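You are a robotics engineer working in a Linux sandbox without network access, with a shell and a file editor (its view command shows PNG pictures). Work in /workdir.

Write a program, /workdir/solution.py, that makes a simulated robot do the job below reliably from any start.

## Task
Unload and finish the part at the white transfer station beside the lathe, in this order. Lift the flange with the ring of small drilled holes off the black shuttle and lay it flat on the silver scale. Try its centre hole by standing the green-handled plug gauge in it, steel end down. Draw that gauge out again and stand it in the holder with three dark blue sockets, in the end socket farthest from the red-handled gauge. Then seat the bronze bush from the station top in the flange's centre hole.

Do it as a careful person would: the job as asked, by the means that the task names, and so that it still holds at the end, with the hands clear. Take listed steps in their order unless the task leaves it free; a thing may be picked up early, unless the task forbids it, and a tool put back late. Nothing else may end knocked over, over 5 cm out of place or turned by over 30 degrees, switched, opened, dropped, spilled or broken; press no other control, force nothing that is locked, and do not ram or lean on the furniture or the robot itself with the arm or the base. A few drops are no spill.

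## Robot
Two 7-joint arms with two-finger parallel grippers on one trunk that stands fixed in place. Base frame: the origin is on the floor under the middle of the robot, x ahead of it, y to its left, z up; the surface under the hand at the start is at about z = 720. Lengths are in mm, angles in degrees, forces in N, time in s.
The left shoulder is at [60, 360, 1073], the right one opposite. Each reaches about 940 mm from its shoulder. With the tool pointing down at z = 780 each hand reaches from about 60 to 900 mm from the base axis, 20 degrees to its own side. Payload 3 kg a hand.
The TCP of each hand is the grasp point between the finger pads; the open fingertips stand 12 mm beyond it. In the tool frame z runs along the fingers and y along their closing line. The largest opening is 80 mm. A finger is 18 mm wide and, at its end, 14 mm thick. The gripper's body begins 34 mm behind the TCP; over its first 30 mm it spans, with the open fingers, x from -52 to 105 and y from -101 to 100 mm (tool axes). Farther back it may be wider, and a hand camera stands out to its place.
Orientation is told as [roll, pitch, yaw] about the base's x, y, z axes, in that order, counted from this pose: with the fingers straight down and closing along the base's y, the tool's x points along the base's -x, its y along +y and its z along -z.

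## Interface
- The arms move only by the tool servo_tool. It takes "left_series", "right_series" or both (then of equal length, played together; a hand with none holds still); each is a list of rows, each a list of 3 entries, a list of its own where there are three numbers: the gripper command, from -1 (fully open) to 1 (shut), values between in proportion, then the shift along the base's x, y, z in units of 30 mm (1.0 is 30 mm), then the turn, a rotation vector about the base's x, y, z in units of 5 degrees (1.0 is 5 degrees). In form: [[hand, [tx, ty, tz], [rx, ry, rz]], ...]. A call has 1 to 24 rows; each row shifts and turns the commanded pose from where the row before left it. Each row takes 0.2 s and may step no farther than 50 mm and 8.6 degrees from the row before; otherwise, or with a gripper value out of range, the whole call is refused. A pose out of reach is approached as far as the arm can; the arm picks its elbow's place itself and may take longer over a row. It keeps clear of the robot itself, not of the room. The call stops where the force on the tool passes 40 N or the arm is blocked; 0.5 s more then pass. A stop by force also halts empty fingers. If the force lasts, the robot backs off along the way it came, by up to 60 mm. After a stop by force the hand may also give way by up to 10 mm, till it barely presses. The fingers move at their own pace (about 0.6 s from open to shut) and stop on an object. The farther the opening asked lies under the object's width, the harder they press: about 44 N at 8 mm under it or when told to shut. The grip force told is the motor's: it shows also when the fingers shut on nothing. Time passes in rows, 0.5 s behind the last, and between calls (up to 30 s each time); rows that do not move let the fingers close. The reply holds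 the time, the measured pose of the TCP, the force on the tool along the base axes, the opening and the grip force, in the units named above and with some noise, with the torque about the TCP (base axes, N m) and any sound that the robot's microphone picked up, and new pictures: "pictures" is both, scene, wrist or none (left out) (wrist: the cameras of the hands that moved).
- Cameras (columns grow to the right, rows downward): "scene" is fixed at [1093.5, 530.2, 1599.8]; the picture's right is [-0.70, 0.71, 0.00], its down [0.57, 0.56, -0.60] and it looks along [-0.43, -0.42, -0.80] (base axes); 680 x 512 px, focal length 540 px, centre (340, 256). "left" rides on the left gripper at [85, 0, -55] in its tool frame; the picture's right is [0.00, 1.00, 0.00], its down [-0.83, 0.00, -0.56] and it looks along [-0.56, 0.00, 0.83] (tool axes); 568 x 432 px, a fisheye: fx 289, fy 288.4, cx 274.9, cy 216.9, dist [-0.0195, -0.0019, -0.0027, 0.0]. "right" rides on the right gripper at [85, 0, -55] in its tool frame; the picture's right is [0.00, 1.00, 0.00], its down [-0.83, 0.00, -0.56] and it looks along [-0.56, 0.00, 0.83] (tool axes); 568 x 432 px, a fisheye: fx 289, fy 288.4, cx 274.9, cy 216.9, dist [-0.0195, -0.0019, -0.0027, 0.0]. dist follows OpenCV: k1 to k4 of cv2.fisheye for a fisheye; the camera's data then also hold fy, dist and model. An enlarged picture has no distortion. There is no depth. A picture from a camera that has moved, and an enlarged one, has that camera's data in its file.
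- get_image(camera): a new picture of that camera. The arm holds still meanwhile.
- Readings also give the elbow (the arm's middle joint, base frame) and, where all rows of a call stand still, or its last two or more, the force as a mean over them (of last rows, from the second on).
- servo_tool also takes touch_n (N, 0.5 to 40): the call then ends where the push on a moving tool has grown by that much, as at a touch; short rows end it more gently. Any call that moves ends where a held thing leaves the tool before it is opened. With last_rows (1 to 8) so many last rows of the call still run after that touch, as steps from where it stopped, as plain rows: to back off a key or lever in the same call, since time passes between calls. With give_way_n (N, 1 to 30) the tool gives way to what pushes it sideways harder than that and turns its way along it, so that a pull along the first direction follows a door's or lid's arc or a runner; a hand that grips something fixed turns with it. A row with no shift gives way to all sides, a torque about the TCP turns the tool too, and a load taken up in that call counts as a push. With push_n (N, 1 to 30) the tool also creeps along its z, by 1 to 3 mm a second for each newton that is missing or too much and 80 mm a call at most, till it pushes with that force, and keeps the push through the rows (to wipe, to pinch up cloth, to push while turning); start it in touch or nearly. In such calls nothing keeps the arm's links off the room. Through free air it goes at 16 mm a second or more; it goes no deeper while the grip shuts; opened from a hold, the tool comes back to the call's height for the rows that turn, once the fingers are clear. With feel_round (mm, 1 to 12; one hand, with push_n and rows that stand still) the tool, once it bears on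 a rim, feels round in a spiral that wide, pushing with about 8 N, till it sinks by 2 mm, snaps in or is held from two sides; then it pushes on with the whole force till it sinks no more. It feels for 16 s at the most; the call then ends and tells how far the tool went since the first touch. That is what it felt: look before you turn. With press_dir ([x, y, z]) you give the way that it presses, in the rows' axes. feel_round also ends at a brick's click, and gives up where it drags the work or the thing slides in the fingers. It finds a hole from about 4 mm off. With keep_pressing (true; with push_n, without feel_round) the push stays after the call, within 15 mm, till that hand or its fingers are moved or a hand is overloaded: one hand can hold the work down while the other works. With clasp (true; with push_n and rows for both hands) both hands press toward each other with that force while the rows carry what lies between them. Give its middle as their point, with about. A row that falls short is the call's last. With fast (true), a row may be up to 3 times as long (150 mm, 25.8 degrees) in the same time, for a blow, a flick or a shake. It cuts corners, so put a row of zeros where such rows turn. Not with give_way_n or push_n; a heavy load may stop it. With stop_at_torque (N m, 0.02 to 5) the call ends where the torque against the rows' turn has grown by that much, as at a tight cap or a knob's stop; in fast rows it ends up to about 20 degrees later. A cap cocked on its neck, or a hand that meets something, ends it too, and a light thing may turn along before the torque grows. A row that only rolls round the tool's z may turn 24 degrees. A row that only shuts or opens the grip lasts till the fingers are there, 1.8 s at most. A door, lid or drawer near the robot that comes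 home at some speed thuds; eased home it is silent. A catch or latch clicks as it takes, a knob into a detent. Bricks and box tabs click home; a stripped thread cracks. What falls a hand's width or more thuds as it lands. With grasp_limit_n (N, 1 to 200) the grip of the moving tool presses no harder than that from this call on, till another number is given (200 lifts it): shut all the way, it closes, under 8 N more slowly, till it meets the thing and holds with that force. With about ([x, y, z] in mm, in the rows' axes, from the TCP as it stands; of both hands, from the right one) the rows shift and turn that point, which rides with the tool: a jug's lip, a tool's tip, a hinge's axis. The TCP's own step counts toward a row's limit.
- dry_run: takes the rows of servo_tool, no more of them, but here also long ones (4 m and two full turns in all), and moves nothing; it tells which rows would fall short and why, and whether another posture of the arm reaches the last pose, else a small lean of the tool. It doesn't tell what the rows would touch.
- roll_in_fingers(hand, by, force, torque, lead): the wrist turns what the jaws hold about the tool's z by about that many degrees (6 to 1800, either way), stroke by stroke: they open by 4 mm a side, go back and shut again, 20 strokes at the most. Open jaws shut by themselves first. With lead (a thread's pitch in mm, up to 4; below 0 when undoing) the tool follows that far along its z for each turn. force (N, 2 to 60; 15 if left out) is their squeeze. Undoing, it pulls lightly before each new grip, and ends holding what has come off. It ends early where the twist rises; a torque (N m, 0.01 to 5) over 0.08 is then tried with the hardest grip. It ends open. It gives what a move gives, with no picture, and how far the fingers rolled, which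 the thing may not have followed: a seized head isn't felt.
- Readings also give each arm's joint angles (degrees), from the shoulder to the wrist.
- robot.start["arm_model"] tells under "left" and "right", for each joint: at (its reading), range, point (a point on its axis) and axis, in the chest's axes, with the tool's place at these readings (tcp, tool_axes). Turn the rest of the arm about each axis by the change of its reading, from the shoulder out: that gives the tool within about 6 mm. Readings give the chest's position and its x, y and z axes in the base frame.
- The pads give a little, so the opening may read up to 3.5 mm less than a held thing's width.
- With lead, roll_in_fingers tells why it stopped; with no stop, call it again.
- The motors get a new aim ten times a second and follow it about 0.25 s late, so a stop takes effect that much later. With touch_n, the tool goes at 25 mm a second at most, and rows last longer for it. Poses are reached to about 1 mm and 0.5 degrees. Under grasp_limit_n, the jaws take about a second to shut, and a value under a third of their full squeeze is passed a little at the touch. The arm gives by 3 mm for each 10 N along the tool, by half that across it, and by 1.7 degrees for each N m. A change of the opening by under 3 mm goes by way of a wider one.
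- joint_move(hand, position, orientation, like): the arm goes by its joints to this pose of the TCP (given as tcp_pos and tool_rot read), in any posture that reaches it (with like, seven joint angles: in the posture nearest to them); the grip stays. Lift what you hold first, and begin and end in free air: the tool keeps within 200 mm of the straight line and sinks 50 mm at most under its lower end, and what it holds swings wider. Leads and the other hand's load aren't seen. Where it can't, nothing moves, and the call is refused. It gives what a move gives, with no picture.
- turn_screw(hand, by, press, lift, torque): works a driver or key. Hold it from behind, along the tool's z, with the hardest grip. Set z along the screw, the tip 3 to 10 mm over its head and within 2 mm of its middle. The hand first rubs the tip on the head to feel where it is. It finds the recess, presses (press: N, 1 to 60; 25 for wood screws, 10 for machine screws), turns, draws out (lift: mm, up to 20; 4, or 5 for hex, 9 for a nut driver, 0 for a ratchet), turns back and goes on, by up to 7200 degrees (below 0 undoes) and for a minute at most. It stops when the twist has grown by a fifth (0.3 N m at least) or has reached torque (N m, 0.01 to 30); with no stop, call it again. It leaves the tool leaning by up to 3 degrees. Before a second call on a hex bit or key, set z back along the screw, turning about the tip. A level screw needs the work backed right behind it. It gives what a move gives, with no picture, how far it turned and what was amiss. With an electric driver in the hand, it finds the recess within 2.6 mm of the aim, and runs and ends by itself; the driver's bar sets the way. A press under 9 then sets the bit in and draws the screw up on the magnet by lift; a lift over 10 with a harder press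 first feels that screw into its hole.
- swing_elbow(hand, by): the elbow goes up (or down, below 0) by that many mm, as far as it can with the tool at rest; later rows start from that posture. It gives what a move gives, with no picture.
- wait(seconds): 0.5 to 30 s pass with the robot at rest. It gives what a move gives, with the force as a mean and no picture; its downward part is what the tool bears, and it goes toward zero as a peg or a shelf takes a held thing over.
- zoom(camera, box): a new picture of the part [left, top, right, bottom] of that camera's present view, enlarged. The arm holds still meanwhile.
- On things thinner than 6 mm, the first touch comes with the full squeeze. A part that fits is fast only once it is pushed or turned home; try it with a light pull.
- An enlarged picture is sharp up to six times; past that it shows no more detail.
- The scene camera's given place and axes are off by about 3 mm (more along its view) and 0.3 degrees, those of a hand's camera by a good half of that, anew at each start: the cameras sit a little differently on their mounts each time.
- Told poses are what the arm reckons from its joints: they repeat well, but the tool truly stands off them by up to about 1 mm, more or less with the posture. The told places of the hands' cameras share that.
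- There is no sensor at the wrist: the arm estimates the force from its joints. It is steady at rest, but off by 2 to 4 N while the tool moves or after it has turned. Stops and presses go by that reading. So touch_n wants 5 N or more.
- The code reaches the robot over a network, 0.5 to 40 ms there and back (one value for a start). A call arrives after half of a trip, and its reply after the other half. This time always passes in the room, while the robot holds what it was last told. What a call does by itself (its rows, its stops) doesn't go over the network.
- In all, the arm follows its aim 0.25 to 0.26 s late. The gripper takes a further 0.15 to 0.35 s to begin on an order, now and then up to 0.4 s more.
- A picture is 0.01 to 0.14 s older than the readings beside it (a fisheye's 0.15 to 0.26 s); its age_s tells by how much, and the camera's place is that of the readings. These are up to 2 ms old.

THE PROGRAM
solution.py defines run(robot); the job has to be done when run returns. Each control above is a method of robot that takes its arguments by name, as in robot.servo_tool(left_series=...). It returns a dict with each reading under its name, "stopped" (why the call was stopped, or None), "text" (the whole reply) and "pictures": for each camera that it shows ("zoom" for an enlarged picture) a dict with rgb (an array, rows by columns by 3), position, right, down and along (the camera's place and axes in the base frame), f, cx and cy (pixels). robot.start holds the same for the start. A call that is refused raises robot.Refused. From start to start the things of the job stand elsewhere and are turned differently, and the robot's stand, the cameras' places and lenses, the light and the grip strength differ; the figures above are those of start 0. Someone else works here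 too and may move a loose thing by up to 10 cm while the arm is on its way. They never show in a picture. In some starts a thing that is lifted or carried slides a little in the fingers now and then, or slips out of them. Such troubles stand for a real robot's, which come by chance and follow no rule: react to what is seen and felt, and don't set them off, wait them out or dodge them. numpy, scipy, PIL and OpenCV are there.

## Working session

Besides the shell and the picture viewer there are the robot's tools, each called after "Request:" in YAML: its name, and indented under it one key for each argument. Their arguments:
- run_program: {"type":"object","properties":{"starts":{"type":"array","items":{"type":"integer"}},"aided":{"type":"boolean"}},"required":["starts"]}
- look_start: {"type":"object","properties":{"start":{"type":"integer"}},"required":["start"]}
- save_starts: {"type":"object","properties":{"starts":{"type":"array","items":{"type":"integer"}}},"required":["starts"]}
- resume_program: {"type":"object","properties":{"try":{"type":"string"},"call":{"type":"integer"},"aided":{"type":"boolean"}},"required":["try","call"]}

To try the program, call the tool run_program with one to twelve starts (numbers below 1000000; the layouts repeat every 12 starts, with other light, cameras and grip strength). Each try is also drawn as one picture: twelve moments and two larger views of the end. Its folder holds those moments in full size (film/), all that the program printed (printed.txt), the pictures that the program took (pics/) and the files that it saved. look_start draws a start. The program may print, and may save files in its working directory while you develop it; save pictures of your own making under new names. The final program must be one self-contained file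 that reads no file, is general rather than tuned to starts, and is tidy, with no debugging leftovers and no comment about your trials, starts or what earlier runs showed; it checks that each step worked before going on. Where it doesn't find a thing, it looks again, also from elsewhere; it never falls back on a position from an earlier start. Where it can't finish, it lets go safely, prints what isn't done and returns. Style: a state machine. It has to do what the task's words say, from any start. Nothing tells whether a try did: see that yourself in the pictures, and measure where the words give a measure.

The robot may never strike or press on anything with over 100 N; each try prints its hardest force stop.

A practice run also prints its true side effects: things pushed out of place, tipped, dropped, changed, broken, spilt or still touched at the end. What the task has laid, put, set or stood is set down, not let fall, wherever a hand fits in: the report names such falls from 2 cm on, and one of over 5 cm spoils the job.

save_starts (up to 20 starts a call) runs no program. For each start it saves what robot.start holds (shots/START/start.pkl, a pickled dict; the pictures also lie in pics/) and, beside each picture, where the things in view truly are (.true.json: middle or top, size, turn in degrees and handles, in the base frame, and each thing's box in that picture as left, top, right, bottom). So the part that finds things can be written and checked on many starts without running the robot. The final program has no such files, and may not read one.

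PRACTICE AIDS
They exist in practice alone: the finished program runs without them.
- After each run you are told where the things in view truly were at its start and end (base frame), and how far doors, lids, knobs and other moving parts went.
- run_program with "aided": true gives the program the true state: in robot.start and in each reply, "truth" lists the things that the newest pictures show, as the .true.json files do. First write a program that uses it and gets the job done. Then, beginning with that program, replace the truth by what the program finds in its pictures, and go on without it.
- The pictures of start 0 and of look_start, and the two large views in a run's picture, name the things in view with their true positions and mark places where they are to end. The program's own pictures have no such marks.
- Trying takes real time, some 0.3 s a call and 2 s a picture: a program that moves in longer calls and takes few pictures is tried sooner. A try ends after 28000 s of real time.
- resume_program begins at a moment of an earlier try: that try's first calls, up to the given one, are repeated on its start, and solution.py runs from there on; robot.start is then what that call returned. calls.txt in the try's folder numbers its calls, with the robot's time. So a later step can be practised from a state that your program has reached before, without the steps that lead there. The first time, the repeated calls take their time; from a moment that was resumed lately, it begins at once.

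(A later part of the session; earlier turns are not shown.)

```bash
cd /workdir/dev; cat src/80_job.py
```

```text
# ---------------------------------------------------------------- the job

SETBACKS_ALLOWED = 14
SAG_ROOM = 12.0
# Small, then large slips of a held thing: how far it has swung, slid aside and sagged.
SLIPS = (np.vstack([combinations(range(-24, 25, 8), [0], range(-7, 29, 7)),
                    combinations((-10, 0, 10), (-12, -6, 6, 12), (-5, 0, 5))]),
         combinations(range(-96, 97, 12), (-8, 0, 8), range(-10, 21, 10)))
# A finger or a plug that has missed the bore is tried at these shifts along the camera's view.
RETRY_SHIFTS = (0.0, 0.8, -0.8, 0.0, 1.6, -1.6)
LOOKOUT_HEIGHT = STATION_TOP + 255.0
LOOKOUTS = np.array([[-400, -120, 0], [-400, 80, 0], [-100, 40, 0], [-60, -240, 0], [-400, -330, 0]])


class Cell:
    """The robot at the station: it looks, and moves its arms clear of what it has seen."""

    def __init__(self, robot):
        self.robot = robot
        self.arms = [Arm(robot, name) for name in ("left", "right")]
        self.eyes = {arm: Camera(robot, arm.name, arm) for arm in self.arms}
        self.scene = Camera(robot, "scene")
        self.bench = Bench()
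        self.held = self.hold = None

    def other(self, arm):
        return self.arms[arm is self.arms[0]]

    def nearer_arm(self, point):
        return min(self.arms, key=lambda arm: apart(arm.shoulder, point))

    def held_place(self):
        return self.arm.tool @ np.linalg.inv(self.hold)

    @property
    def cradling(self):
        return self.held == BUSH and grip_shift(BUSH, self.hold) > 0 and slant(-axis_of(self.hold)) < 40

    def check_grip(self):
        if self.held:
            least, most = HANDLING[self.held].widths
            if not least < self.arm.width < most:
                thing, self.held = self.held, None
                self.bench.forget(thing, middle_of(thing, self.held_place()))
                raise Setback(f"the {thing} is not in the fingers")

    # Moving.

    def planner(self, arm):
        other = self.other(arm)
        load = load_of(self.held, self.hold) if self.held and arm is self.arm else NO_LOAD
        if self.held == GAUGE:
            load = np.vstack([load, load + [0, 0, SAG_ROOM, 0]])
        solids = self.bench.obstacles(self.held) + other.solids(other.pose)
        return Planner(arm, solids, max(arm.width, arm.opening), load)

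    def went(self, stop):
        """Check that a move has run to its end, and that what was held still is."""
        self.check_grip()
        if stop:
            raise Setback(f"the arm did not get through ({stop})")

    def travel(self, arm, goal, short=0.0):
        """Go to a pose by a free way, slowly where there is little room; maybe stop short of it."""
        planner = self.planner(arm)
        if self.cradling and arm is self.arm:
            corners = planner.level_route(arm.aim, goal, TABLE.within(self.bench.station))
        else:
            corners = planner.route(arm.aim, goal)
        if corners is None:
            raise Setback(f"the {arm.name} arm finds no free way")
        poses = np.vstack([planner.paced(a, b) for a, b in zip(corners, corners[1:])])
        poses = poses[:np.argmax(apart(poses, goal) < short) + 1] if short else poses
        # An elbow that stands over the shoulder soon strays aside, and the arm would twist itself up.
        stride = 6 if apart(arm.posture(poses).elbow, arm.shoulder).min() < 120 else MOST_ROWS
        for part in np.array_split([*poses, poses[-1]], len(poses) // stride + 1):
            self.went(arm.play(part))
            arm.raise_elbow()
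        if np.abs(arm.pose - arm.aim).max() > 3:
            arm.aim = arm.pose

    def withdraw(self, enough=ROUTE_ROOM):
        """Go straight up till the hand and what it holds have enough room, or as far as that helps."""
        poses = shifted(self.arm.aim, np.outer(np.arange(0, 70, 5), UP))
        best = self.planner(self.arm).room(poses).clip(max=enough).argmax()
        if best:
            self.went(self.arm.slide(poses[best], pace=4))

    def park(self, arm):
        pose = np.r_[arm.shoulder + 520 * heading(20.0 * arm.side) + 10 * UP, 0, 0, 0]
        if np.abs(arm.aim - pose).max() > 10:
            self.travel(arm, pose)

    def engage(self, arm):
        """Make this the working arm, with the other out of its way."""
        self.park(self.other(arm))
        self.arm = arm

    # Looking.

    def take(self, camera):
        blockers = [solid for arm in self.arms for solid in
                    (placed(hand_solids(arm.width), arm.tool) if arm is camera.arm else arm.solids(arm.pose))]
        return camera.take(blockers)

    def behind_load(self, view):
        if not self.held:
            return view
        view = copy.copy(view)
        view.blockers = view.blockers + placed(MODELS[self.held].solids, self.held_place())
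        return view

    def glance(self, camera=None):
        """Take a view, with the working hand's camera if no other is named, and learn from it."""
        view = self.take(camera or self.eyes[self.arm])
        if self.held and not camera:
            self.measure_hold(view)
        self.bench.review(self.behind_load(view), [name for name in MODELS if name != self.held])
        return view

    def close_up(self, view, name, places):
        if name == FLANGE:
            return view
        return self.eyes[self.arm].enlarge(view, np.vstack([outline_points(name, place) for place in places]))

    def measure_hold(self, view):
        """See how the thing sits in the fingers: it may have slid, or swung about their closing line."""
        self.went(self.arm.play([self.arm.aim]))
        bench, name, place, tool = self.bench, self.held, self.held_place(), self.arm.tool
        views = [self.close_up(view, name, [place])]
        fit = unless_outdone(bench.track(views, name, place, 4, SETTLED),
                             bench.track(views, name, place, 8, LOOSE), 0.12 if name == FLANGE else 0.05)
        for enough, slips in zip((SURE_SCORE, SURE_SCORE - 0.1), SLIPS):
            if fit.score > enough:
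                break
            across = tool[:3, 1]
            guesses = [turned_about(origin_of(tool), turn(swing * across))
                       @ frame(aside * np.cross(across, UP) - sag * UP) @ place for swing, aside, sag in slips]
            views = [self.close_up(view, name, guesses)]
            rough = best_fit(bench.measure(views, name, guess, 5, PINCHED) for guess in guesses
                             if bench.exposure(view, name, guess) > 0.3)
            fit = unless_outdone(fit, bench.track(views, name, rough.frame, 4, LOOSE), 0.1)
        if fit.score > FIND_SCORE:
            self.hold = np.linalg.inv(untwisted(fit.frame, place)) @ tool

    def inspect(self, name, view):
        """Measure a thing that is close to the working hand."""
        place = self.bench.places[name]
        detail = self.close_up(view, name, [place])
        fit = self.bench.examine(self.behind_load(detail), name, place)
        if fit.score < KEEP_SCORE:
            self.bench.missing.add(name)
            raise Setback(f"the {name} is not where it was seen")
        self.bench.note(name, fit.frame, detail.grain(origin_of(place)))
        return self.bench.places[name]

    def look_over(self, point, yaw=None):
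        """Look down on a point from above all that stands on the station."""
        yaw = self.arm.aim[5] if yaw is None else yaw
        backs, yaws = combinations([0, 70, 140, 210], yaw + np.arange(-270, 271, 15)).T
        spots = np.r_[point[:2], LOOKOUT_HEIGHT] - backs[:, None] * heading(yaws)
        poses = np.c_[spots, 0 * yaws, 0 * yaws, yaws]
        costs = 3 * tightness(self.planner(self.arm).room(poses)) + 0.4 * backs + 0.3 * np.abs(yaws - yaw)
        if costs.min() < np.inf:
            self.travel(self.arm, poses[costs.argmin()])
        return self.glance()

    def search(self, names):
        """Look for those of the things that are missing: where they were, then all over the station."""
        def lost():
            return [name for name in names if name in self.bench.missing and name != self.held]

        if lost():
            self.glance(self.scene)
        points = [self.bench.last_seen[name] for name in lost() if name in self.bench.last_seen]
        points += list(carry_points(self.bench.station, LOOKOUTS))
        for point in points:
            if lost():
                self.engage(self.arm if self.held else self.nearer_arm(point))
                self.look_over(point)
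            if lost():
                self.glance(self.scene)
        if lost() and not self.held:
            self.park(self.arm)
            view = self.glance(self.scene)
            for point in points:
                self.bench.review(self.scene.enlarge(view, point + ring(230, 50)[:, :3]), lost())
        if lost():
            raise Setback(f"not found: {', '.join(lost())}")


class Job(Cell):
    """The state machine.  Each state is a method that returns the next state."""

    def __init__(self, robot):
        super().__init__(robot)
        self.steps = list(STEPS)
        self.setbacks = Counter()
        self.failed_poses = []
        self.misses = 0
        self.surveyed = self.centred = False
        self.way = self.rest = None

    def run(self):
        state = self.survey
        while state:
            try:
                state = state()
            except (Setback, self.robot.Refused) as setback:
                print(f"Setback while going to {self.step.words}: {setback}.")
                state = self.retry(self.recover)

    def retry(self, state):
        self.setbacks[self.step] += 1
        return state if self.setbacks[self.step] <= SETBACKS_ALLOWED else self.give_up

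    @property
    def step(self):
        return self.steps[0] if self.steps else STEPS[-1]

    @property
    def options(self):
        return Options(self.bench, self.step, [self.arm, self.other(self.arm)], self.failed_poses)

    @property
    def depth(self):
        return self.step.depth if self.way.support else 0.0

    @property
    def retry_shift(self):
        return RETRY_SHIFTS[self.misses % len(RETRY_SHIFTS)]

    def find_things(self):
        self.search([self.step.thing, self.step.support] + [RED_GAUGE] * (self.step is STOW_GAUGE))

    def in_hand(self):
        return [Way(0.0, self.arm, self.arm.aim, self.hold)]

    def best_way(self):
        self.find_things()
        if self.held:
            return self.options.best_way(self.in_hand())
        return self.options.way_from(self.bench.places[self.step.thing])

    def choose_way(self):
        way = self.best_way()
        if way.cost == np.inf:
            self.bench.missing.update([self.step.thing, self.step.support])
            raise Setback(f"no hand can take the {self.step.thing} there")
        self.way = way
        self.engage(way.arm)

    def is_done(self, step):
        place = self.bench.places[step.thing]
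        miss = origin_of(np.linalg.inv(seat_of(step, self.bench.places)) @ place)
        on_seat = scale_margin(miss) > -14 if step is LAY_FLANGE else np.hypot(*miss[:2]) < 7
        return on_seat and abs(miss[2]) < 5 and slant(axis_of(place)) < (5 if step is LAY_FLANGE else 10)

    def sight_home(self, rise=0.0):
        """Look at what is held and at its resting place; give the pose that brings them together."""
        view = self.glance()
        if self.depth:
            self.inspect(self.way.support, view)
            self.rest = frame(origin_of(seat_of(self.step, self.bench.places)), self.rest[:3, :3])
        home = self.arm.poses(self.rest @ self.hold)
        planner = self.options.planner(self.arm, self.hold, self.way.support)
        if planner.length(home, self.way.put) > 20 or planner.room(raised(home, rise)[None])[0] < 1:
            raise Setback(f"the {self.held} has slid, or its resting place has moved")
        return home

    def check_straddle(self, gap):
        """The open fingers barely span the flange: one may land beside the bore, or tip the flange by its rim."""
        place = self.bench.places[FLANGE]
        if gap < 3:
            fit = self.bench.track([self.take(self.eyes[self.arm])], FLANGE, place, 8, LOOSE)
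            if fit.score > KEEP_SCORE and slant(axis_of(np.linalg.inv(place) @ fit.frame)) < 6:
                self.misses = 0
                return
        _, side, height = origin_of(self.way.hold)
        beside_bore = abs(height + gap - FINGERTIP - BORE_MOUTH) < 3.5
        self.arm.trim += np.sign(side) * (-0.8 if beside_bore else 0.8)
        self.misses += 1
        raise Setback("a finger landed on the flange")

    # The states.

    def survey(self):
        """Find the station and the things on it."""
        views = [self.take(camera) for camera in (self.scene, *self.eyes.values())]
        for arm, yaw in itertools.product(self.arms, (-20, 15, -55)):
            if self.bench.find_station(views):
                break
            self.engage(arm)
            self.travel(arm, np.r_[arm.shoulder + 520 * heading(yaw * arm.side) + 30 * UP, 0, 0, yaw * arm.side])
            views = [self.take(camera) for camera in (self.scene, self.eyes[arm])]
        if self.bench.station is None:
            print("The station was not found.")
            return self.give_up
        middle = carry_points(self.bench.station, np.array([[-260.0, -100.0, 0.0]]))[0]
        self.engage(self.nearer_arm(middle))
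        overview = self.look_over(middle, bearing(self.bench.station[:3, 0]) - 90 * self.arm.side)
        fit = self.bench.fit_station([overview, *views[1:]], self.bench.station, STANDING, 48)
        if fit.score > KEEP_SCORE:
            self.bench.station = fit.frame
        self.scene.correct(self.bench.station, self.bench.fit_station(views[:1], self.bench.station, SHIFTED, 12))
        for view in views[::-1]:
            self.bench.review(view, [name for name in MODELS if name in self.bench.missing])
        self.surveyed = True
        return self.locate

    def locate(self):
        """See where the step's things are now, and choose a hand and a hold."""
        way = self.best_way()
        point = self.bench.last_seen[self.step.thing]
        if way.cost == np.inf or self.setbacks[self.step]:
            self.engage(way.arm or self.nearer_arm(point))
            self.look_over(point, self.arm.aim[5] + 60 * (self.setbacks[self.step] % 3 - 1))
        elif apart(way.arm.pose, way.pick) > 60:
            self.engage(way.arm)
            self.look_over(point, way.pick[5])
        if self.step.support == FLANGE and not self.is_done(LAY_FLANGE):
            self.steps.insert(0, LAY_FLANGE)
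            return self.retry(self.verify)
        if self.step.thing != FLANGE and self.is_done(self.step):
            return self.verify
        self.choose_way()
        return self.approach

    def approach(self):
        """Bring the open fingers over the thing, and measure it from there."""
        thing, arm, way = self.step.thing, self.arm, self.way
        expected = self.bench.places[thing]
        arm.opening = HANDLING[thing].opening
        self.travel(arm, raised(way.pick, HOVER))
        seen = untwisted(self.inspect(thing, self.glance()), expected)
        if self.is_done(self.step) and thing != FLANGE:
            return self.verify
        pose = arm.poses(seen @ np.linalg.inv(expected) @ frame_of(way.pick))
        if has_fallen(thing, expected):
            pose[3:5] = way.pick[3:5]
        planner = self.options.planner(arm)
        if (planner.length(pose, way.pick) > 25 or axis_of(seen) @ axis_of(expected) < 0.95
                or planner.room(planner.line(arm.aim, pose)).min() < 2):
            raise Setback(f"the {thing} or something near it is not where it was seen")
        self.way = way._replace(pick=pose)
        return self.grip

    def grip(self):
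        """Lower the fingers round the thing and shut them."""
        thing, arm, pose = self.step.thing, self.arm, self.way.pick
        place = self.bench.places[thing]
        way_in = 25 * UP
        if thing == FLANGE:
            way_in = 28 * axis_of(place)
            pose = shifted(pose, frame_of(pose)[:3, :2] @ [self.retry_shift, arm.trim])
        self.failed_poses.append(pose)
        self.went(arm.slide(shifted(pose, 1.5 * way_in)))
        self.went(arm.settle(shifted(pose, way_in)))
        arrived = arm.feel(pose, within=4)
        if thing == FLANGE:
            self.check_straddle(np.linalg.norm(arm.pose[:3] - pose[:3]))
        if not arrived:
            raise Setback(f"the fingers met something before they were round the {thing}")
        arm.set_fingers(0.0, HANDLING[thing].squeeze)
        self.held, self.hold = thing, self.way.hold
        self.check_grip()
        self.failed_poses.pop()
        hanging = thing == GAUGE and slant(axis_of(self.held_place())) < 5
        return self.swing_up if hanging and has_fallen(thing, place) else self.lift

    def swing_up(self):
        """Raise the handle of a fallen gauge in a light grip, so that it swings upright on its plug."""
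        arm, place = self.arm, self.bench.places[GAUGE]
        hinge = unit(np.cross(axis_of(place), UP))
        pivot = origin_of(place) - PLUG_RADIUS * np.cross(hinge, axis_of(place))
        spoke = arm.pose[:3] - 4 * UP - pivot
        arc = turn(np.outer(np.linspace(0, slant(axis_of(place)), 36), hinge)) @ spoke - spoke
        paths = [shifted(arm.aim, arc * [share, share, 1.03]) for share in (0.9, 0.5, 0.0)]
        planner = self.options.planner(arm)
        arm.set_fingers(0.0, LIGHT_GRIP)
        self.went(arm.play(max(paths, key=lambda path: min(planner.room(path[4:]).min(), 10))))
        arm.set_fingers(0.0)
        return self.lift

    def lift(self):
        """Lift the thing clear, and see how it is held."""
        self.went(self.arm.slide(raised(self.arm.aim, LOW_LIFT if self.cradling else LIFT), pace=4))
        self.bench.forget(self.held, self.arm.pose[:3])
        self.glance()
        return self.carry

    def carry(self):
        """Bring the thing over its resting place, with a look ahead on the way."""
        for short in (150.0, 0.0):
            self.choose_way()
            self.withdraw(LEAST_ROOM)
            self.travel(self.arm, raised(self.way.put, self.depth + LOW_LIFT if self.cradling else LIFT), short)
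            if short:
                self.glance(self.scene)
                self.glance()
        self.rest = frame_of(self.way.put) @ np.linalg.inv(self.hold)
        return self.shift_grip if self.depth and grip_shift(self.held, self.hold) else self.align

    def shift_grip(self):
        """Stand the bush beside the bore, and take it by the collar, which leaves its sleeve free."""
        arm, rise = self.arm, grip_shift(BUSH, self.hold)
        self.sight_home(rise)
        ledge = self.rest @ LEDGE
        pose = arm.poses(ledge @ self.hold)
        self.went(arm.settle(raised(pose, 8)))
        stands = arm.feel(raised(pose, -3), within=7)
        self.went(None if stands else "the bush met something")
        arm.set_fingers(2 * COLLAR_RADIUS + 8)
        self.held = None
        self.bench.note(BUSH, ledge)
        self.went(arm.slide(raised(pose, grip_shift(BUSH, self.hold)), pace=4))
        arm.set_fingers(0.0)
        self.held, self.hold = BUSH, np.linalg.inv(ledge) @ arm.tool
        self.way = self.way._replace(put=raised(self.way.put, rise))
        self.went(arm.slide(raised(arm.aim, 6), pace=3))
        return self.align

    def align(self):
        """Line the thing up just over its resting place, by sight."""
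        arm, way = self.arm, self.way
        for _ in range(4):
            goal = raised(self.sight_home(), self.depth + 6)
            miss = np.linalg.norm(goal[:3] - arm.pose[:3])
            self.went(arm.settle(goal))
            if miss < 2.5 or not self.depth:
                break
        return self.check_scale if way.support == SCALE else self.enter if way.side else self.lower

    def check_scale(self):
        """Make sure that the scale is still under the flange; else go back to where it can be seen."""
        place = self.bench.places[SCALE]
        views = [self.behind_load(self.take(camera)) for camera in (self.eyes[self.arm], self.scene)]
        fit = self.bench.track(views, SCALE, place)
        there = fit.score > FIND_SCORE and apart(origin_of(fit.frame), origin_of(place)) < 8
        if not there and self.setbacks[self.step] < 4:
            self.bench.missing.add(SCALE)
            self.went(self.arm.slide(raised(self.way.put, LIFT)))
            self.travel(self.arm, self.way.pick)
            raise Setback("the scale is not where it was seen")
        return self.lower

    def enter(self):
        """Dip the edge of the tilted thing into the bore, and right it against the bore's wall."""
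        arm = self.arm
        mouth = self.rest @ frame([self.retry_shift, 0, self.depth])
        stages = np.vstack([np.linspace(a, b, 9) for a, b in zip(ENTRY_PATH, ENTRY_PATH[1:])])
        poses = [arm.poses(mouth @ entry(self.way.side, *stage) @ self.hold) for stage in stages]
        self.went(arm.settle(poses[0]))
        self.went(arm.play(poses))
        if arm.pose[2] > arm.aim[2] + 2.2:
            self.misses += 1
            raise Setback(f"the {self.held} stands on the edge of the bore")
        self.misses = 0
        return self.lower

    def lower(self):
        """Lower the thing until it bears on its support, or is well inside it."""
        arm = self.arm
        home = arm.poses(self.rest @ self.hold)
        down = arm.feel(raised(arm.aim, home[2] - 8 - arm.aim[2]), within=8 + max(self.depth - 9, 6),
                        forces=(10, 14, 19))
        self.check_grip()
        if not down:
            self.failed_poses.append(self.way.put)
            raise Setback(f"the {self.held} does not go down")
        if self.way.side:
            dragged = frame((origin_of(self.held_place()) - origin_of(self.rest)) * [1, 1, 0])
            self.rest = dragged @ self.rest
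            self.bench.note(FLANGE, dragged @ self.bench.places[FLANGE])
        return self.release

    def release(self):
        """Let go, and draw the fingers clear."""
        arm, thing = self.arm, self.held
        if self.depth:
            self.went(arm.slide(raised(arm.aim, 1.5)))
        arm.set_fingers(HANDLING[thing].opening)
        self.held = None
        self.bench.note(thing, self.rest if slant(axis_of(self.rest)) > 40 else frame(origin_of(self.rest)))
        if thing == BUSH and self.way.support:
            return self.press_home
        self.went(arm.slide(raised(arm.aim, HOVER), pace=5))
        if self.way.support:
            return self.verify
        self.glance()
        return self.retry(self.locate)

    def press_home(self):
        """Push the bush down with the fingertips until its collar bears."""
        arm = self.arm
        self.went(arm.slide(raised(arm.aim, 20), pace=5))
        arm.set_fingers(12.0)
        tip = carry_points(arm.tool, FINGERTIP * UP[None])[0]
        self.went(arm.slide(shifted(arm.aim, (origin_of(self.rest) - tip) * [1, 1, 0])))
        arm.feel(raised(arm.aim, origin_of(self.rest)[2] + BUSH_TOP - 6 - tip[2]), within=8, forces=(14, 20))
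        self.went(arm.slide(raised(arm.aim, HOVER - 10)))
        arm.set_fingers(FULL_OPENING)
        return self.verify

    def verify(self):
        """Check that the thing rests by itself where it should."""
        step = self.step
        self.robot.wait(seconds=1.5)
        if step is LAY_FLANGE:
            self.bench.missing.add(SCALE)
            self.inspect(FLANGE, self.look_over(self.bench.last_seen[FLANGE]))
        else:
            view = self.glance()
            self.inspect(step.thing, view)
            self.inspect(step.support, view)
        self.find_things()
        if not self.is_done(step):
            raise Setback(f"the {step.thing} does not rest where it should")
        if step is LAY_FLANGE and not self.centred and self.can_centre():
            self.centred = True
            return self.locate
        print(f"Done: {step.words}.")
        del self.steps[:1]
        return self.locate if self.steps else self.finish

    def can_centre(self):
        """Whether a new hold would bring the flange clearly nearer to the middle of the scale."""
        way = self.options.direct(self.options.picks(self.bench.places[FLANGE]))
        if way.cost == np.inf:
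            return False
        scale, flange = (origin_of(self.bench.places[name]) for name in (SCALE, FLANGE))
        return apart(origin_of(frame_of(way.put) @ np.linalg.inv(way.hold)), scale) < apart(flange, scale) - 20

    def recover(self):
        """Get clear, and take the step up again."""
        if not self.held:
            self.arm.set_fingers(max(self.arm.opening, HANDLING[self.step.thing].opening))
        self.withdraw()
        return self.carry if self.held else self.locate if self.surveyed else self.survey

    def finish(self):
        """Get clear, and see that all is still as it was left."""
        self.look_over(self.bench.last_seen[FLANGE])
        self.park(self.arm)
        self.glance(self.scene)
        self.steps = [step for step in (STOW_GAUGE, SEAT_BUSH) if not self.is_done(step)]
        if self.steps:
            raise Setback(f"the {self.step.thing} seems to have been moved")
        print("The job is done.")

    def give_up(self):
        """Set down what is held, get clear, and tell what is left."""
        arm, troubles = self.arm, (Setback, self.robot.Refused)
        if self.held:
            with contextlib.suppress(*troubles):
                self.withdraw()
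                way = self.options.stopover(self.in_hand(), dead_end=0.0)
                if way.cost < np.inf:
                    self.travel(arm, raised(way.put, HOVER))
            with contextlib.suppress(*troubles):
                arm.feel(raised(arm.aim, STATION_TOP - arm.aim[2]), within=0)
        with contextlib.suppress(*troubles):
            self.held = None
            arm.set_fingers(max(arm.opening, HANDLING[self.step.thing].opening))
            arm.slide(raised(arm.aim, HOVER), pace=5)
            self.park(arm)
        print("Not done: " + "; ".join(step.words for step in self.steps) + ".")


def run(robot):
    Job(robot).run()
```

```bash
cd /workdir/dev; cat src/70_handling.py; cat src/60_robot.py
```

```text
# ---------------------------------------------------------------- how things are taken and put

# A step takes a thing to a support, where it sinks by that depth.
Step = namedtuple("Step", "thing support depth words")
LAY_FLANGE, TRY_BORE, STOW_GAUGE, SEAT_BUSH = STEPS = (
    Step(FLANGE, SCALE, 0.0, "lay the flange on the scale"),
    Step(GAUGE, FLANGE, BORE_MOUTH, "stand the green gauge in the flange's centre hole"),
    Step(GAUGE, HOLDER, SOCKET_TOP - SOCKET_FLOOR, "stand the green gauge in the holder"),
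    Step(BUSH, FLANGE, COLLAR_SEAT, "seat the bush in the flange"),
)

# A hold is the tool's frame in the thing's frame; the fingers close along the thing's y.
Handling = namedtuple("Handling", [
    "opening",      # of the fingers, to take the thing
    "squeeze",      # of the fingers, to carry it
    "widths",       # between which the fingers read when they hold it
    "load",         # the thing as spheres
    "holds",        # the usual holds, with their costs
    "makeshifts",   # holds for where there is no room for those
    "heights",      # between which a hold is still good for the job
    "pitches",      # likewise
    "leans",        # at which the thing may be let go at a stopover
    "grips",        # for when it has fallen
    "regrips",      # tool poses, of which one must be free where it is laid down along x
])

# A grip is at a height along a fallen thing, with the fingers up to so far askew.
# A makeshift grip only serves to bring the thing into the open.
Grip = namedtuple("Grip", "height skew makeshift")


def pitched_holds(height, costs):
    return [(frame_of([0, 0, height, 0, pitch, 0]), cost) for pitch, cost in costs.items()]


def wreath(radius, z, count, size):
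    return np.c_[ring(radius, z, count=count)[:, :3], np.full(count, size)]


HANDLING = {
    # One finger goes into the centre hole and the other over the rim.
    FLANGE: Handling(
        opening=FULL_OPENING, squeeze=FULL_GRIP, widths=(70.0, 79.0),
        load=np.vstack([wreath(83, 29, 24, 8), wreath(55, 34, 8, 14), wreath(22, 11, 8, 11)]),
        holds=[(frame_of([0, side * 51.7, 21, 0, 0, 0]), 0) for side in (-1, 1)], makeshifts=[],
        heights=(0, 50), pitches=(-45, 45), leans=(0,), grips=[], regrips=[]),
    GAUGE: Handling(
        opening=44.0, squeeze=FULL_GRIP, widths=(11.0, 33.0),
        load=np.vstack([balls(16, [0], [0], [14, 26]), balls(10, [0], [0], range(46, 107, 15))]),
        holds=pitched_holds(92, {20: 0, 10: 3, 28: 3, 0: 8, 36: 10, 50: 25, -20: 25}),
        makeshifts=pitched_holds(108, {20: 0, 0: 5, 40: 10, -28: 20, 55: 25}),
        heights=(70, 112), pitches=(-30, 58), leans=(0, 94),
        grips=[Grip(101, 30, False), Grip(85, 30, False), Grip(105, 45, True), Grip(78, 45, True),
               Grip(52, 30, True), Grip(17, 15, True)],
        regrips=[[93, 0, 17, 0, 0, 0], [93, 0, 17, 0, 0, 180]]),
    # The bush is cradled: with the hand upright, its collar rests on the pads even if they lose their grip.
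    # A hard squeeze would shoot it out.  If it is upside down, it is first laid on its side.
    BUSH: Handling(
        opening=52.0, squeeze=GENTLE_GRIP, widths=(22.0, 46.0), load=balls(16, [0], [0], [14]),
        holds=pitched_holds(17, {0: 0, 10: 8, 20: 10, -12: 12, -20: 16, 28: 22}),
        makeshifts=pitched_holds(30, {10: 0, 20: 0, -12: 5, -23: 8, 35: 10, 48: 20, -35: 20}),
        heights=(13, 38), pitches=(-24, 38), leans=(0, 11, 22, 31, 85, 100, 113, 180),
        grips=[Grip(26, 15, False), Grip(14, 90, True)],
        regrips=[[26, 0, 23, 0, 36, 0], [26, 0, 23, 0, -25, 180]]),
}
HOVER, LIFT, LOW_LIFT = 45.0, 55.0, 16.0
SECOND_STOPOVER = 60.0      # what it costs if one stopover only leads to another
SPINS = spin(np.arange(0.0, 360.0, 10.0))
# The way into the bore: how far a plug's low edge is beyond the wall and under the mouth, and its tilt.
ENTRY_PATH = [(-5, -3, 17), (-5, 3.5, 17), (2.5, 4.5, 17), (4, 6, 11), (5.5, 6, 0), (4.7, 6, 0)]
# Where the bush stands, counted from its seat, while the fingers shift up to this height of it.
LEDGE, COLLAR_HOLD = frame([27, 0, COLLAR_SEAT]), 28.0

# A way tells which arm takes the thing in which pose, how it then holds it, and in which pose it
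# puts it on which support (None for a stopover on the station top), tilting it to which side.
Way = namedtuple("Way", "cost arm pick hold put support side", defaults=[np.inf] + [None] * 6)


def cheapest(ways):
    return min(ways, key=lambda way: way.cost, default=Way())


def alike(tools, pose):
    """Whether the fingers would stand much as they do in a pose."""
    other = frame_of(pose)
    return ((np.linalg.norm(origin_of(tools) - origin_of(other), axis=-1) < 12)
            & (np.abs(tools[:, :3, 1] @ other[:3, 1]) > 0.9))


def tightness(room):
    return np.where(room < LEAST_ROOM, np.inf, (30.0 - room).clip(0) ** 2 / 20)


def has_fallen(name, place):
    return name != FLANGE and slant(axis_of(place)) > 12


def grip_shift(name, hold):
    """How far the fingers must shift up a thing before it can go into the bore."""
    height = origin_of(hold)[2]
    return COLLAR_HOLD - height if name == BUSH and height < COLLAR_HOLD - 3 else 0.0


def load_of(name, hold):
    load = HANDLING[name].load
    return np.c_[carry_points(np.linalg.inv(hold), load[:, :3]), load[:, 3]]


def leaned(name, angle):
    """The frame of a thing that touches the ground leaning about its y."""
    place = frame(np.zeros(3), turn([0, angle, 0]))
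    return frame(-UP * carry_points(place, MODELS[name].hull)[:, 2].min()) @ place if angle else place


def lined_up(axis, point, height, tool):
    """The hold on a fallen thing; it turns about the gripped point to line up with the fingers."""
    across = tool[:3, 1]
    if abs(axis @ across) > 0.71:
        axis, across = across * np.sign(axis @ across), unit(np.cross(UP, across))
    else:
        axis = unit(axis - (axis @ across) * across)
    return np.linalg.inv(frame(point - height * axis, np.c_[np.cross(across, axis), across, axis])) @ tool


def entry(side, ahead, depth, tilt):
    """A plug's frame, counted from the bore's mouth, as it leans over its low edge to one side along y."""
    return (frame([0, side * ahead, -depth])
            @ turned_about([0, side * PLUG_RADIUS, 0], turn([-side * tilt, 0, 0])))


def scale_margin(points):
    """How far a hub at these points of the scale's frame is from the edge, and from a tare key at either end."""
    edge_gap = np.min(SCALE_HALF - np.abs(points[..., :2]), axis=-1)
    key_gap = np.minimum(apart(points, TARE_KEY), apart(-points, TARE_KEY)) - 25
    return np.minimum(edge_gap, key_gap) - HUB_RADIUS


def seat_of(step, places):
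    """Where the step's thing belongs."""
    if step.support == SCALE:
        return places[SCALE] @ frame(UP * SCALE_TOP)
    if step.support == FLANGE:
        return places[FLANGE] @ frame(UP * (BORE_MOUTH - step.depth))
    ends = sockets(places[HOLDER])[::2]
    return ends[apart(origin_of(ends), origin_of(places[RED_GAUGE])).argmax()]


class Options:
    """The ways to take a step's thing and to put it down, as things stand.

    The first arm is preferred, and poses near those that have failed are not.
    """

    def __init__(self, bench, step, arms, failed):
        self.bench, self.step, self.arms, self.failed = bench, step, arms, failed
        self.thing, self.handling = step.thing, HANDLING[step.thing]

    def planner(self, arm, hold=None, support=None):
        beneath = {None: (), HOLDER: (HOLDER,)}.get(support, (FLANGE, SCALE))
        load = NO_LOAD if hold is None else load_of(self.thing, hold)
        return Planner(arm, self.bench.obstacles(self.thing, *beneath), self.handling.opening, load, down=True)

    def best_pose(self, planner, frames, costs, holds, yaw, limit=np.inf):
        """Choose one of a thing's frames, with room for all the holds; give the first hold's pose there."""
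        tools = frames @ holds[0]
        poses = planner.build.poses(tools)
        costs = (costs + 0.02 * np.abs(poses[:, 5] - yaw) + 25 * np.abs(tools[:, 2, 1])
                 + sum(30 * alike(tools, pose) for pose in self.failed)
                 + np.where(slant(-axis_of(tools)) > 70, np.inf, 0))
        bound = costs + tightness(planner.build.posture(poses).slack)
        order = np.argsort(bound)[:np.sum(bound < limit)]
        for first in range(0, len(order), 500):
            batch = order[first:first + 500]
            live = batch[planner.room(poses[batch]) >= LEAST_ROOM]
            if len(live):
                break
        else:
            return None, np.inf
        poses = poses[live]
        passes = [raised(poses, height) for height in (0.0, LIFT / 2, LIFT)]
        passes += [planner.build.poses(frames[live] @ hold) for hold in holds[1:]]
        room = np.min([planner.room(each) for each in passes], axis=0)
        roofed = np.min([planner.room(raised(poses, height)) for height in (90, 130)], axis=0) < 0
        totals = costs[live] + tightness(room) + 6 * roofed
        return poses[totals.argmin()], totals.min()

    def upright_picks(self, arm, place, holds):
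        for hold, cost in holds:
            pose, cost = self.best_pose(self.planner(arm), place @ SPINS, cost, [hold], arm.aim[5])
            if cost < np.inf:
                yield Way(cost, arm, pose, hold)

    def free_picks(self, arm, place, grip):
        """Picks from any side, for a thing that has fallen or is hemmed in."""
        axis = axis_of(place)
        on_end = abs(axis[2]) > 0.94
        if on_end:
            grip = grip._replace(height=BUSH_TOP / 2 + 8 * axis[2], skew=90)
        point = origin_of(place) + grip.height * axis
        swings = self.thing == GAUGE and not grip.makeshift
        loose = [(0, -5, 5), (0, -6, 6), (0, -12, 12, -24, 24)] if grip.makeshift else [[0]] * 3
        rises, asides, aheads, rolls, skews, flips = combinations(
            (4.5, 7.5, 12) if self.thing == GAUGE else (0, 3.5, 7.5), *loose,
            range(-grip.skew, grip.skew + 1, 15), (0, 180)).T
        yaws = bearing(axis) + flips + skews
        points = point + np.outer(rises, UP) + asides[:, None] * heading(yaws + 90) + aheads[:, None] * heading(yaws)
        costs = rises ** 2 / 4 + np.abs(asides) + 2 * np.abs(aheads) + (not on_end) * wrap(skews, 90) ** 2 / 30
        costs[swings & (rises > 10)] = np.inf
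        planner = self.planner(arm)
        for pitch in (0, 15, -15, 30, -27, 43, -42):
            tools = frame_of(np.c_[points, rolls, np.full(len(yaws), pitch), yaws])
            pose, cost = self.best_pose(planner, tools, costs + 0.3 * abs(pitch), [np.eye(4)], arm.aim[5])
            if cost < (np.inf if grip.makeshift else 60):
                yield Way(cost, arm, pose, lined_up(UP if swings else axis, point, grip.height, frame_of(pose)))

    def picks(self, place, makeshift=False):
        """The ways to take the thing, the best first."""
        holds = self.handling.makeshifts if makeshift else self.handling.holds
        picks, fallen = [], has_fallen(self.thing, place)
        for rank, arm in enumerate(self.arms):
            ways = [] if fallen else list(self.upright_picks(arm, place, holds))
            if fallen or (makeshift and self.thing == BUSH and not ways):
                ways = [way for grip in self.handling.grips if grip.makeshift == makeshift
                        for way in self.free_picks(arm, place, grip)]
            picks += [way._replace(cost=way.cost + 4 * rank) for way in ways]
        return sorted(picks, key=lambda way: way.cost)

    def to_support(self, way):
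        step, hold = self.step, way.hold
        _, _, height, _, pitch, _ = pose_of(hold)
        if (axis_of(hold)[2] > 0 or height != np.clip(height, *self.handling.heights)
                or pitch != np.clip(pitch, *self.handling.pitches)):
            return
        points = np.zeros((1, 3))
        if step.support == SCALE:
            points = lattice(range(-60, 61, 6), range(-84, 85, 6))
            points = points[scale_margin(points) > -10]
        frames = (seat_of(step, self.bench.places) @ frame(points)[:, None] @ SPINS).reshape(-1, 4, 4)
        costs = np.repeat(2 * apart(points, (0, 0)) - 3 * scale_margin(points).clip(max=0), len(SPINS))
        planner = self.planner(way.arm, hold, step.support)
        shift = grip_shift(self.thing, hold)
        for side in (-1, 1) if step.support == FLANGE else (0,):
            holds = [frame(UP * shift) @ hold]
            if side:
                holds.append(frame(UP * step.depth) @ entry(side, *ENTRY_PATH[2]) @ holds[0])
            if shift:
                holds.append(LEDGE @ hold)
            pose, cost = self.best_pose(planner, frames, costs, holds, way.pick[5])
            if cost < np.inf:
                yield way._replace(cost=way.cost + cost, put=raised(pose, -shift), support=step.support, side=side)

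    def direct(self, picks):
        return cheapest(way for pick in picks for way in self.to_support(pick))

    def open_spots(self, near):
        """Places on the open part of the station top, each turned every way, and their costs."""
        grid = lattice(range(-440, 101, 30), range(-335, -109, 25))
        points = carry_points(self.bench.station, grid)
        solids = self.bench.solids(self.thing) + self.bench.fixed([BASE_PLATE])
        room = np.min([grid[:, 1] - STATION_Y[0],
                       *(solid.distance(points + UP * height) for solid in solids for height in (5, 45))], axis=0)
        costs = 0.01 * apart(points, near) + 0.5 * (70 - room).clip(0)
        best = [k for k in np.argsort(costs) if room[k] > 28][:60]
        return frame(points[best])[:, None] @ SPINS, costs[best, None]

    def onward_costs(self, spots, lying):
        """What it would cost to take the thing up again from each spot, and to go on with it."""
        def taking(arm, hold):
            poses = arm.poses(spots @ hold).reshape(-1, 6)
            return tightness(self.planner(arm).room(poses)).reshape(-1, len(SPINS))

        if lying:
            return np.min([taking(arm, frame_of(pose)) for arm in self.arms for pose in self.handling.regrips], axis=0)
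        costs = np.full(spots.shape[:2], np.inf)
        for arm in self.arms:
            ways = (self.direct([Way(cost, arm, arm.aim, hold)]) for hold, cost in self.handling.holds)
            for way in itertools.islice((way for way in ways if way.cost < np.inf), 4):
                costs = np.minimum(costs, way.cost + taking(arm, way.hold).min(axis=1, keepdims=True))
        return costs.clip(max=costs.min() + SECOND_STOPOVER)

    def stopover(self, picks, dead_end=np.inf):
        """The best way to a place on the station top; one from which there is no way on costs that much."""
        spots, spot_costs = self.open_spots(picks[0].pick)
        best, onward = Way(), {}
        for lean, pick, flip in itertools.product(self.handling.leans, picks, (0, 180)):
            lying, least = 45 < lean < 135, pick.cost + 3 * lean
            if least >= best.cost or not len(spots):
                continue
            if lying not in onward:
                onward[lying] = (spot_costs + self.onward_costs(spots, lying).clip(max=dead_end)).ravel()
            hold = leaned(self.thing, lean) @ spin(flip) @ pick.hold
            pose, cost = self.best_pose(self.planner(pick.arm, pick.hold), spots.reshape(-1, 4, 4),
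                                        least + onward[lying], [hold], pick.pick[5], best.cost)
            best = cheapest([best, pick._replace(cost=cost, put=pose, support=None, side=0)])
        return best

    def best_way(self, picks):
        """Straight to the support if that can be done, else to a place from which it can."""
        way = self.direct(picks)
        return way if way.cost < np.inf or not picks else self.stopover(picks[:20])

    def way_from(self, place):
        way = self.best_way(self.picks(place))
        return way if way.cost < np.inf else self.best_way(self.picks(place, makeshift=True))

# ---------------------------------------------------------------- arms and cameras

FULL_GRIP, GENTLE_GRIP, LIGHT_GRIP = 200.0, 8.0, 6.0
MOST_ROWS = 24
EXTRA_BERTH = 10.0      # that the forearm gives to things after each time the arm was blocked


class Setback(Exception):
    """Something did not go as it should; the job may try again."""


class Arm(Build):
    """Moves one arm and keeps its latest readings."""

    def __init__(self, robot, name):
        start = robot.start
        shoulder = np.array(start["arm_model"][name]["point"][1]) @ np.array(start["chest axes"])
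        super().__init__(start["chest position"] + shoulder, 1 if name == "left" else -1)
        self.robot, self.name = robot, name
        self.opening = FULL_OPENING
        self.trim = 0.0     # how far along the closing line the fingers go beyond what the camera tells
        self.read(start)
        self.aim = self.pose

    def read(self, reply):
        self.tool = frame_of([*reply[f"{self.name}_tcp_pos"], *reply[f"{self.name}_tool_rot"]])
        self.pose = self.poses(self.tool)
        self.width = reply[f"{self.name}_width"]
        self.elbow = np.array(reply[f"{self.name}_elbow"])

    def play(self, poses, **options):
        """Pass through the poses, one in each row.  Tell why the arm stopped early, if it did."""
        for first in range(0, len(poses), MOST_ROWS):
            part = np.array([self.aim, *poses[first:first + MOST_ROWS]])
            axes = Rotation.from_euler("xyz", part[:, 3:], degrees=True)
            turns = (axes[1:] * axes[:-1].inv()).as_rotvec(degrees=True)
            rows = [[1 - 2 * self.opening / FULL_OPENING, (step / 30).tolist(), (twist / 5).tolist()]
                    for step, twist in zip(np.diff(part[:, :3], axis=0), turns)]
            reply = self.robot.servo_tool(**{f"{self.name}_series": rows}, **options)
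            self.read(reply)
            self.aim = part[-1]
            lag = np.abs(self.pose - self.aim)
            if reply["stopped"] or lag[:3].max() > 15 or lag[3:].max() > 6:
                self.aim = self.pose
                if "blocked" in (reply["stopped"] or ""):
                    self.forearm = self.forearm + [0, 0, EXTRA_BERTH]
                return reply["stopped"] or "it fell short"
        return None

    def raise_elbow(self):
        """Bring the elbow up to where the planner takes it to be."""
        for _ in range(3):
            if np.linalg.norm(self.elbow - self.posture(self.pose).elbow) > 35:
                with contextlib.suppress(self.robot.Refused):
                    self.read(self.robot.swing_elbow(hand=self.name, by=100))

    def slide(self, goal, pace=8.0, **options):
        """Go straight to a pose, by that many mm in each row, and come to rest."""
        change = np.abs(goal - self.aim)
        rows = int(max(np.linalg.norm(change[:3]) / pace, change[3:].sum() / 3)) + 1
        return self.play([*np.linspace(self.aim, goal, rows + 1)[1:], goal], **options)

    def settle(self, goal):
        """Go to a pose nearby, and take out what error the arm leaves."""
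        for _ in range(3):
            stop = self.slide(goal)
            error = np.abs(self.pose - goal)
            if stop or (error[:3].max() < 0.6 and error[3:5].max() < 0.4):
                return stop
            self.aim = goal + 0.8 * (self.pose - goal)
        self.aim = goal
        return None

    def feel(self, goal, within, forces=(10.0, 13.0)):
        """Creep down to a pose until something is touched; tell whether that is near enough to it.

        The force is only an estimate, so a touch that comes too early is tried again.
        """
        for force in forces:
            self.slide(goal, pace=2.5, touch_n=force)
            near = np.linalg.norm(self.pose[:3] - goal[:3]) < within
            if self.pose[2] > self.aim[2] + 1.5:
                self.slide(raised(self.aim, self.pose[2] - self.aim[2]))
            if near:
                return True
        return False

    def set_fingers(self, opening, force=FULL_GRIP):
        self.opening = opening
        self.play([self.aim] * 4, grasp_limit_n=force)


class Camera:
    """Takes views, corrected for the camera's tint and for how it sits on its mount."""

    def __init__(self, robot, name, arm=None):
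        self.robot, self.name, self.arm = robot, name, arm
        self.first = robot.start["pictures"][name]
        self.cast = colour_cast(self.first)
        self.offset = np.zeros(3)
        if arm:
            view = self.view(self.first)
            guesses = [arm.tool @ frame([0.83 * k, y, -0.56 * k]) for k in (-3, 0, 3) for y in (-1.5, 1.5)]
            self.correct(arm.tool, best_fit(fit_shape([view], OPEN_FINGERS, guess, (3, 3, 3, 0, 0, 0), 4)
                                            for guess in guesses))

    def mount_axes(self):
        return self.arm.tool[:3, :3] if self.arm else np.eye(3)

    def correct(self, known, fit):
        """Shift the camera so that a thing of known place is seen there."""
        if fit.score > FIND_SCORE:
            self.offset += (origin_of(known) - origin_of(fit.frame)) @ self.mount_axes()

    def view(self, picture, blockers=()):
        return View(picture, picture["position"] + self.mount_axes() @ self.offset, self.cast, blockers)

    def take(self, blockers):
        return self.view(self.robot.get_image(camera=self.name)["pictures"][self.name], blockers)

    def enlarge(self, view, points):
        """An enlarged view of those of the points that the view has in its frame."""
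        pixels = view.pixels(points[view.frames(points)])
        if not len(pixels):
            return view
        corners = np.clip([pixels.min(axis=0) - 20, pixels.max(axis=0) + 20], 0, view.size)
        reply = self.robot.zoom(camera=self.name, box=[int(k) for k in corners.ravel()])
        return self.view(reply["pictures"]["zoom"], view.blockers)
```

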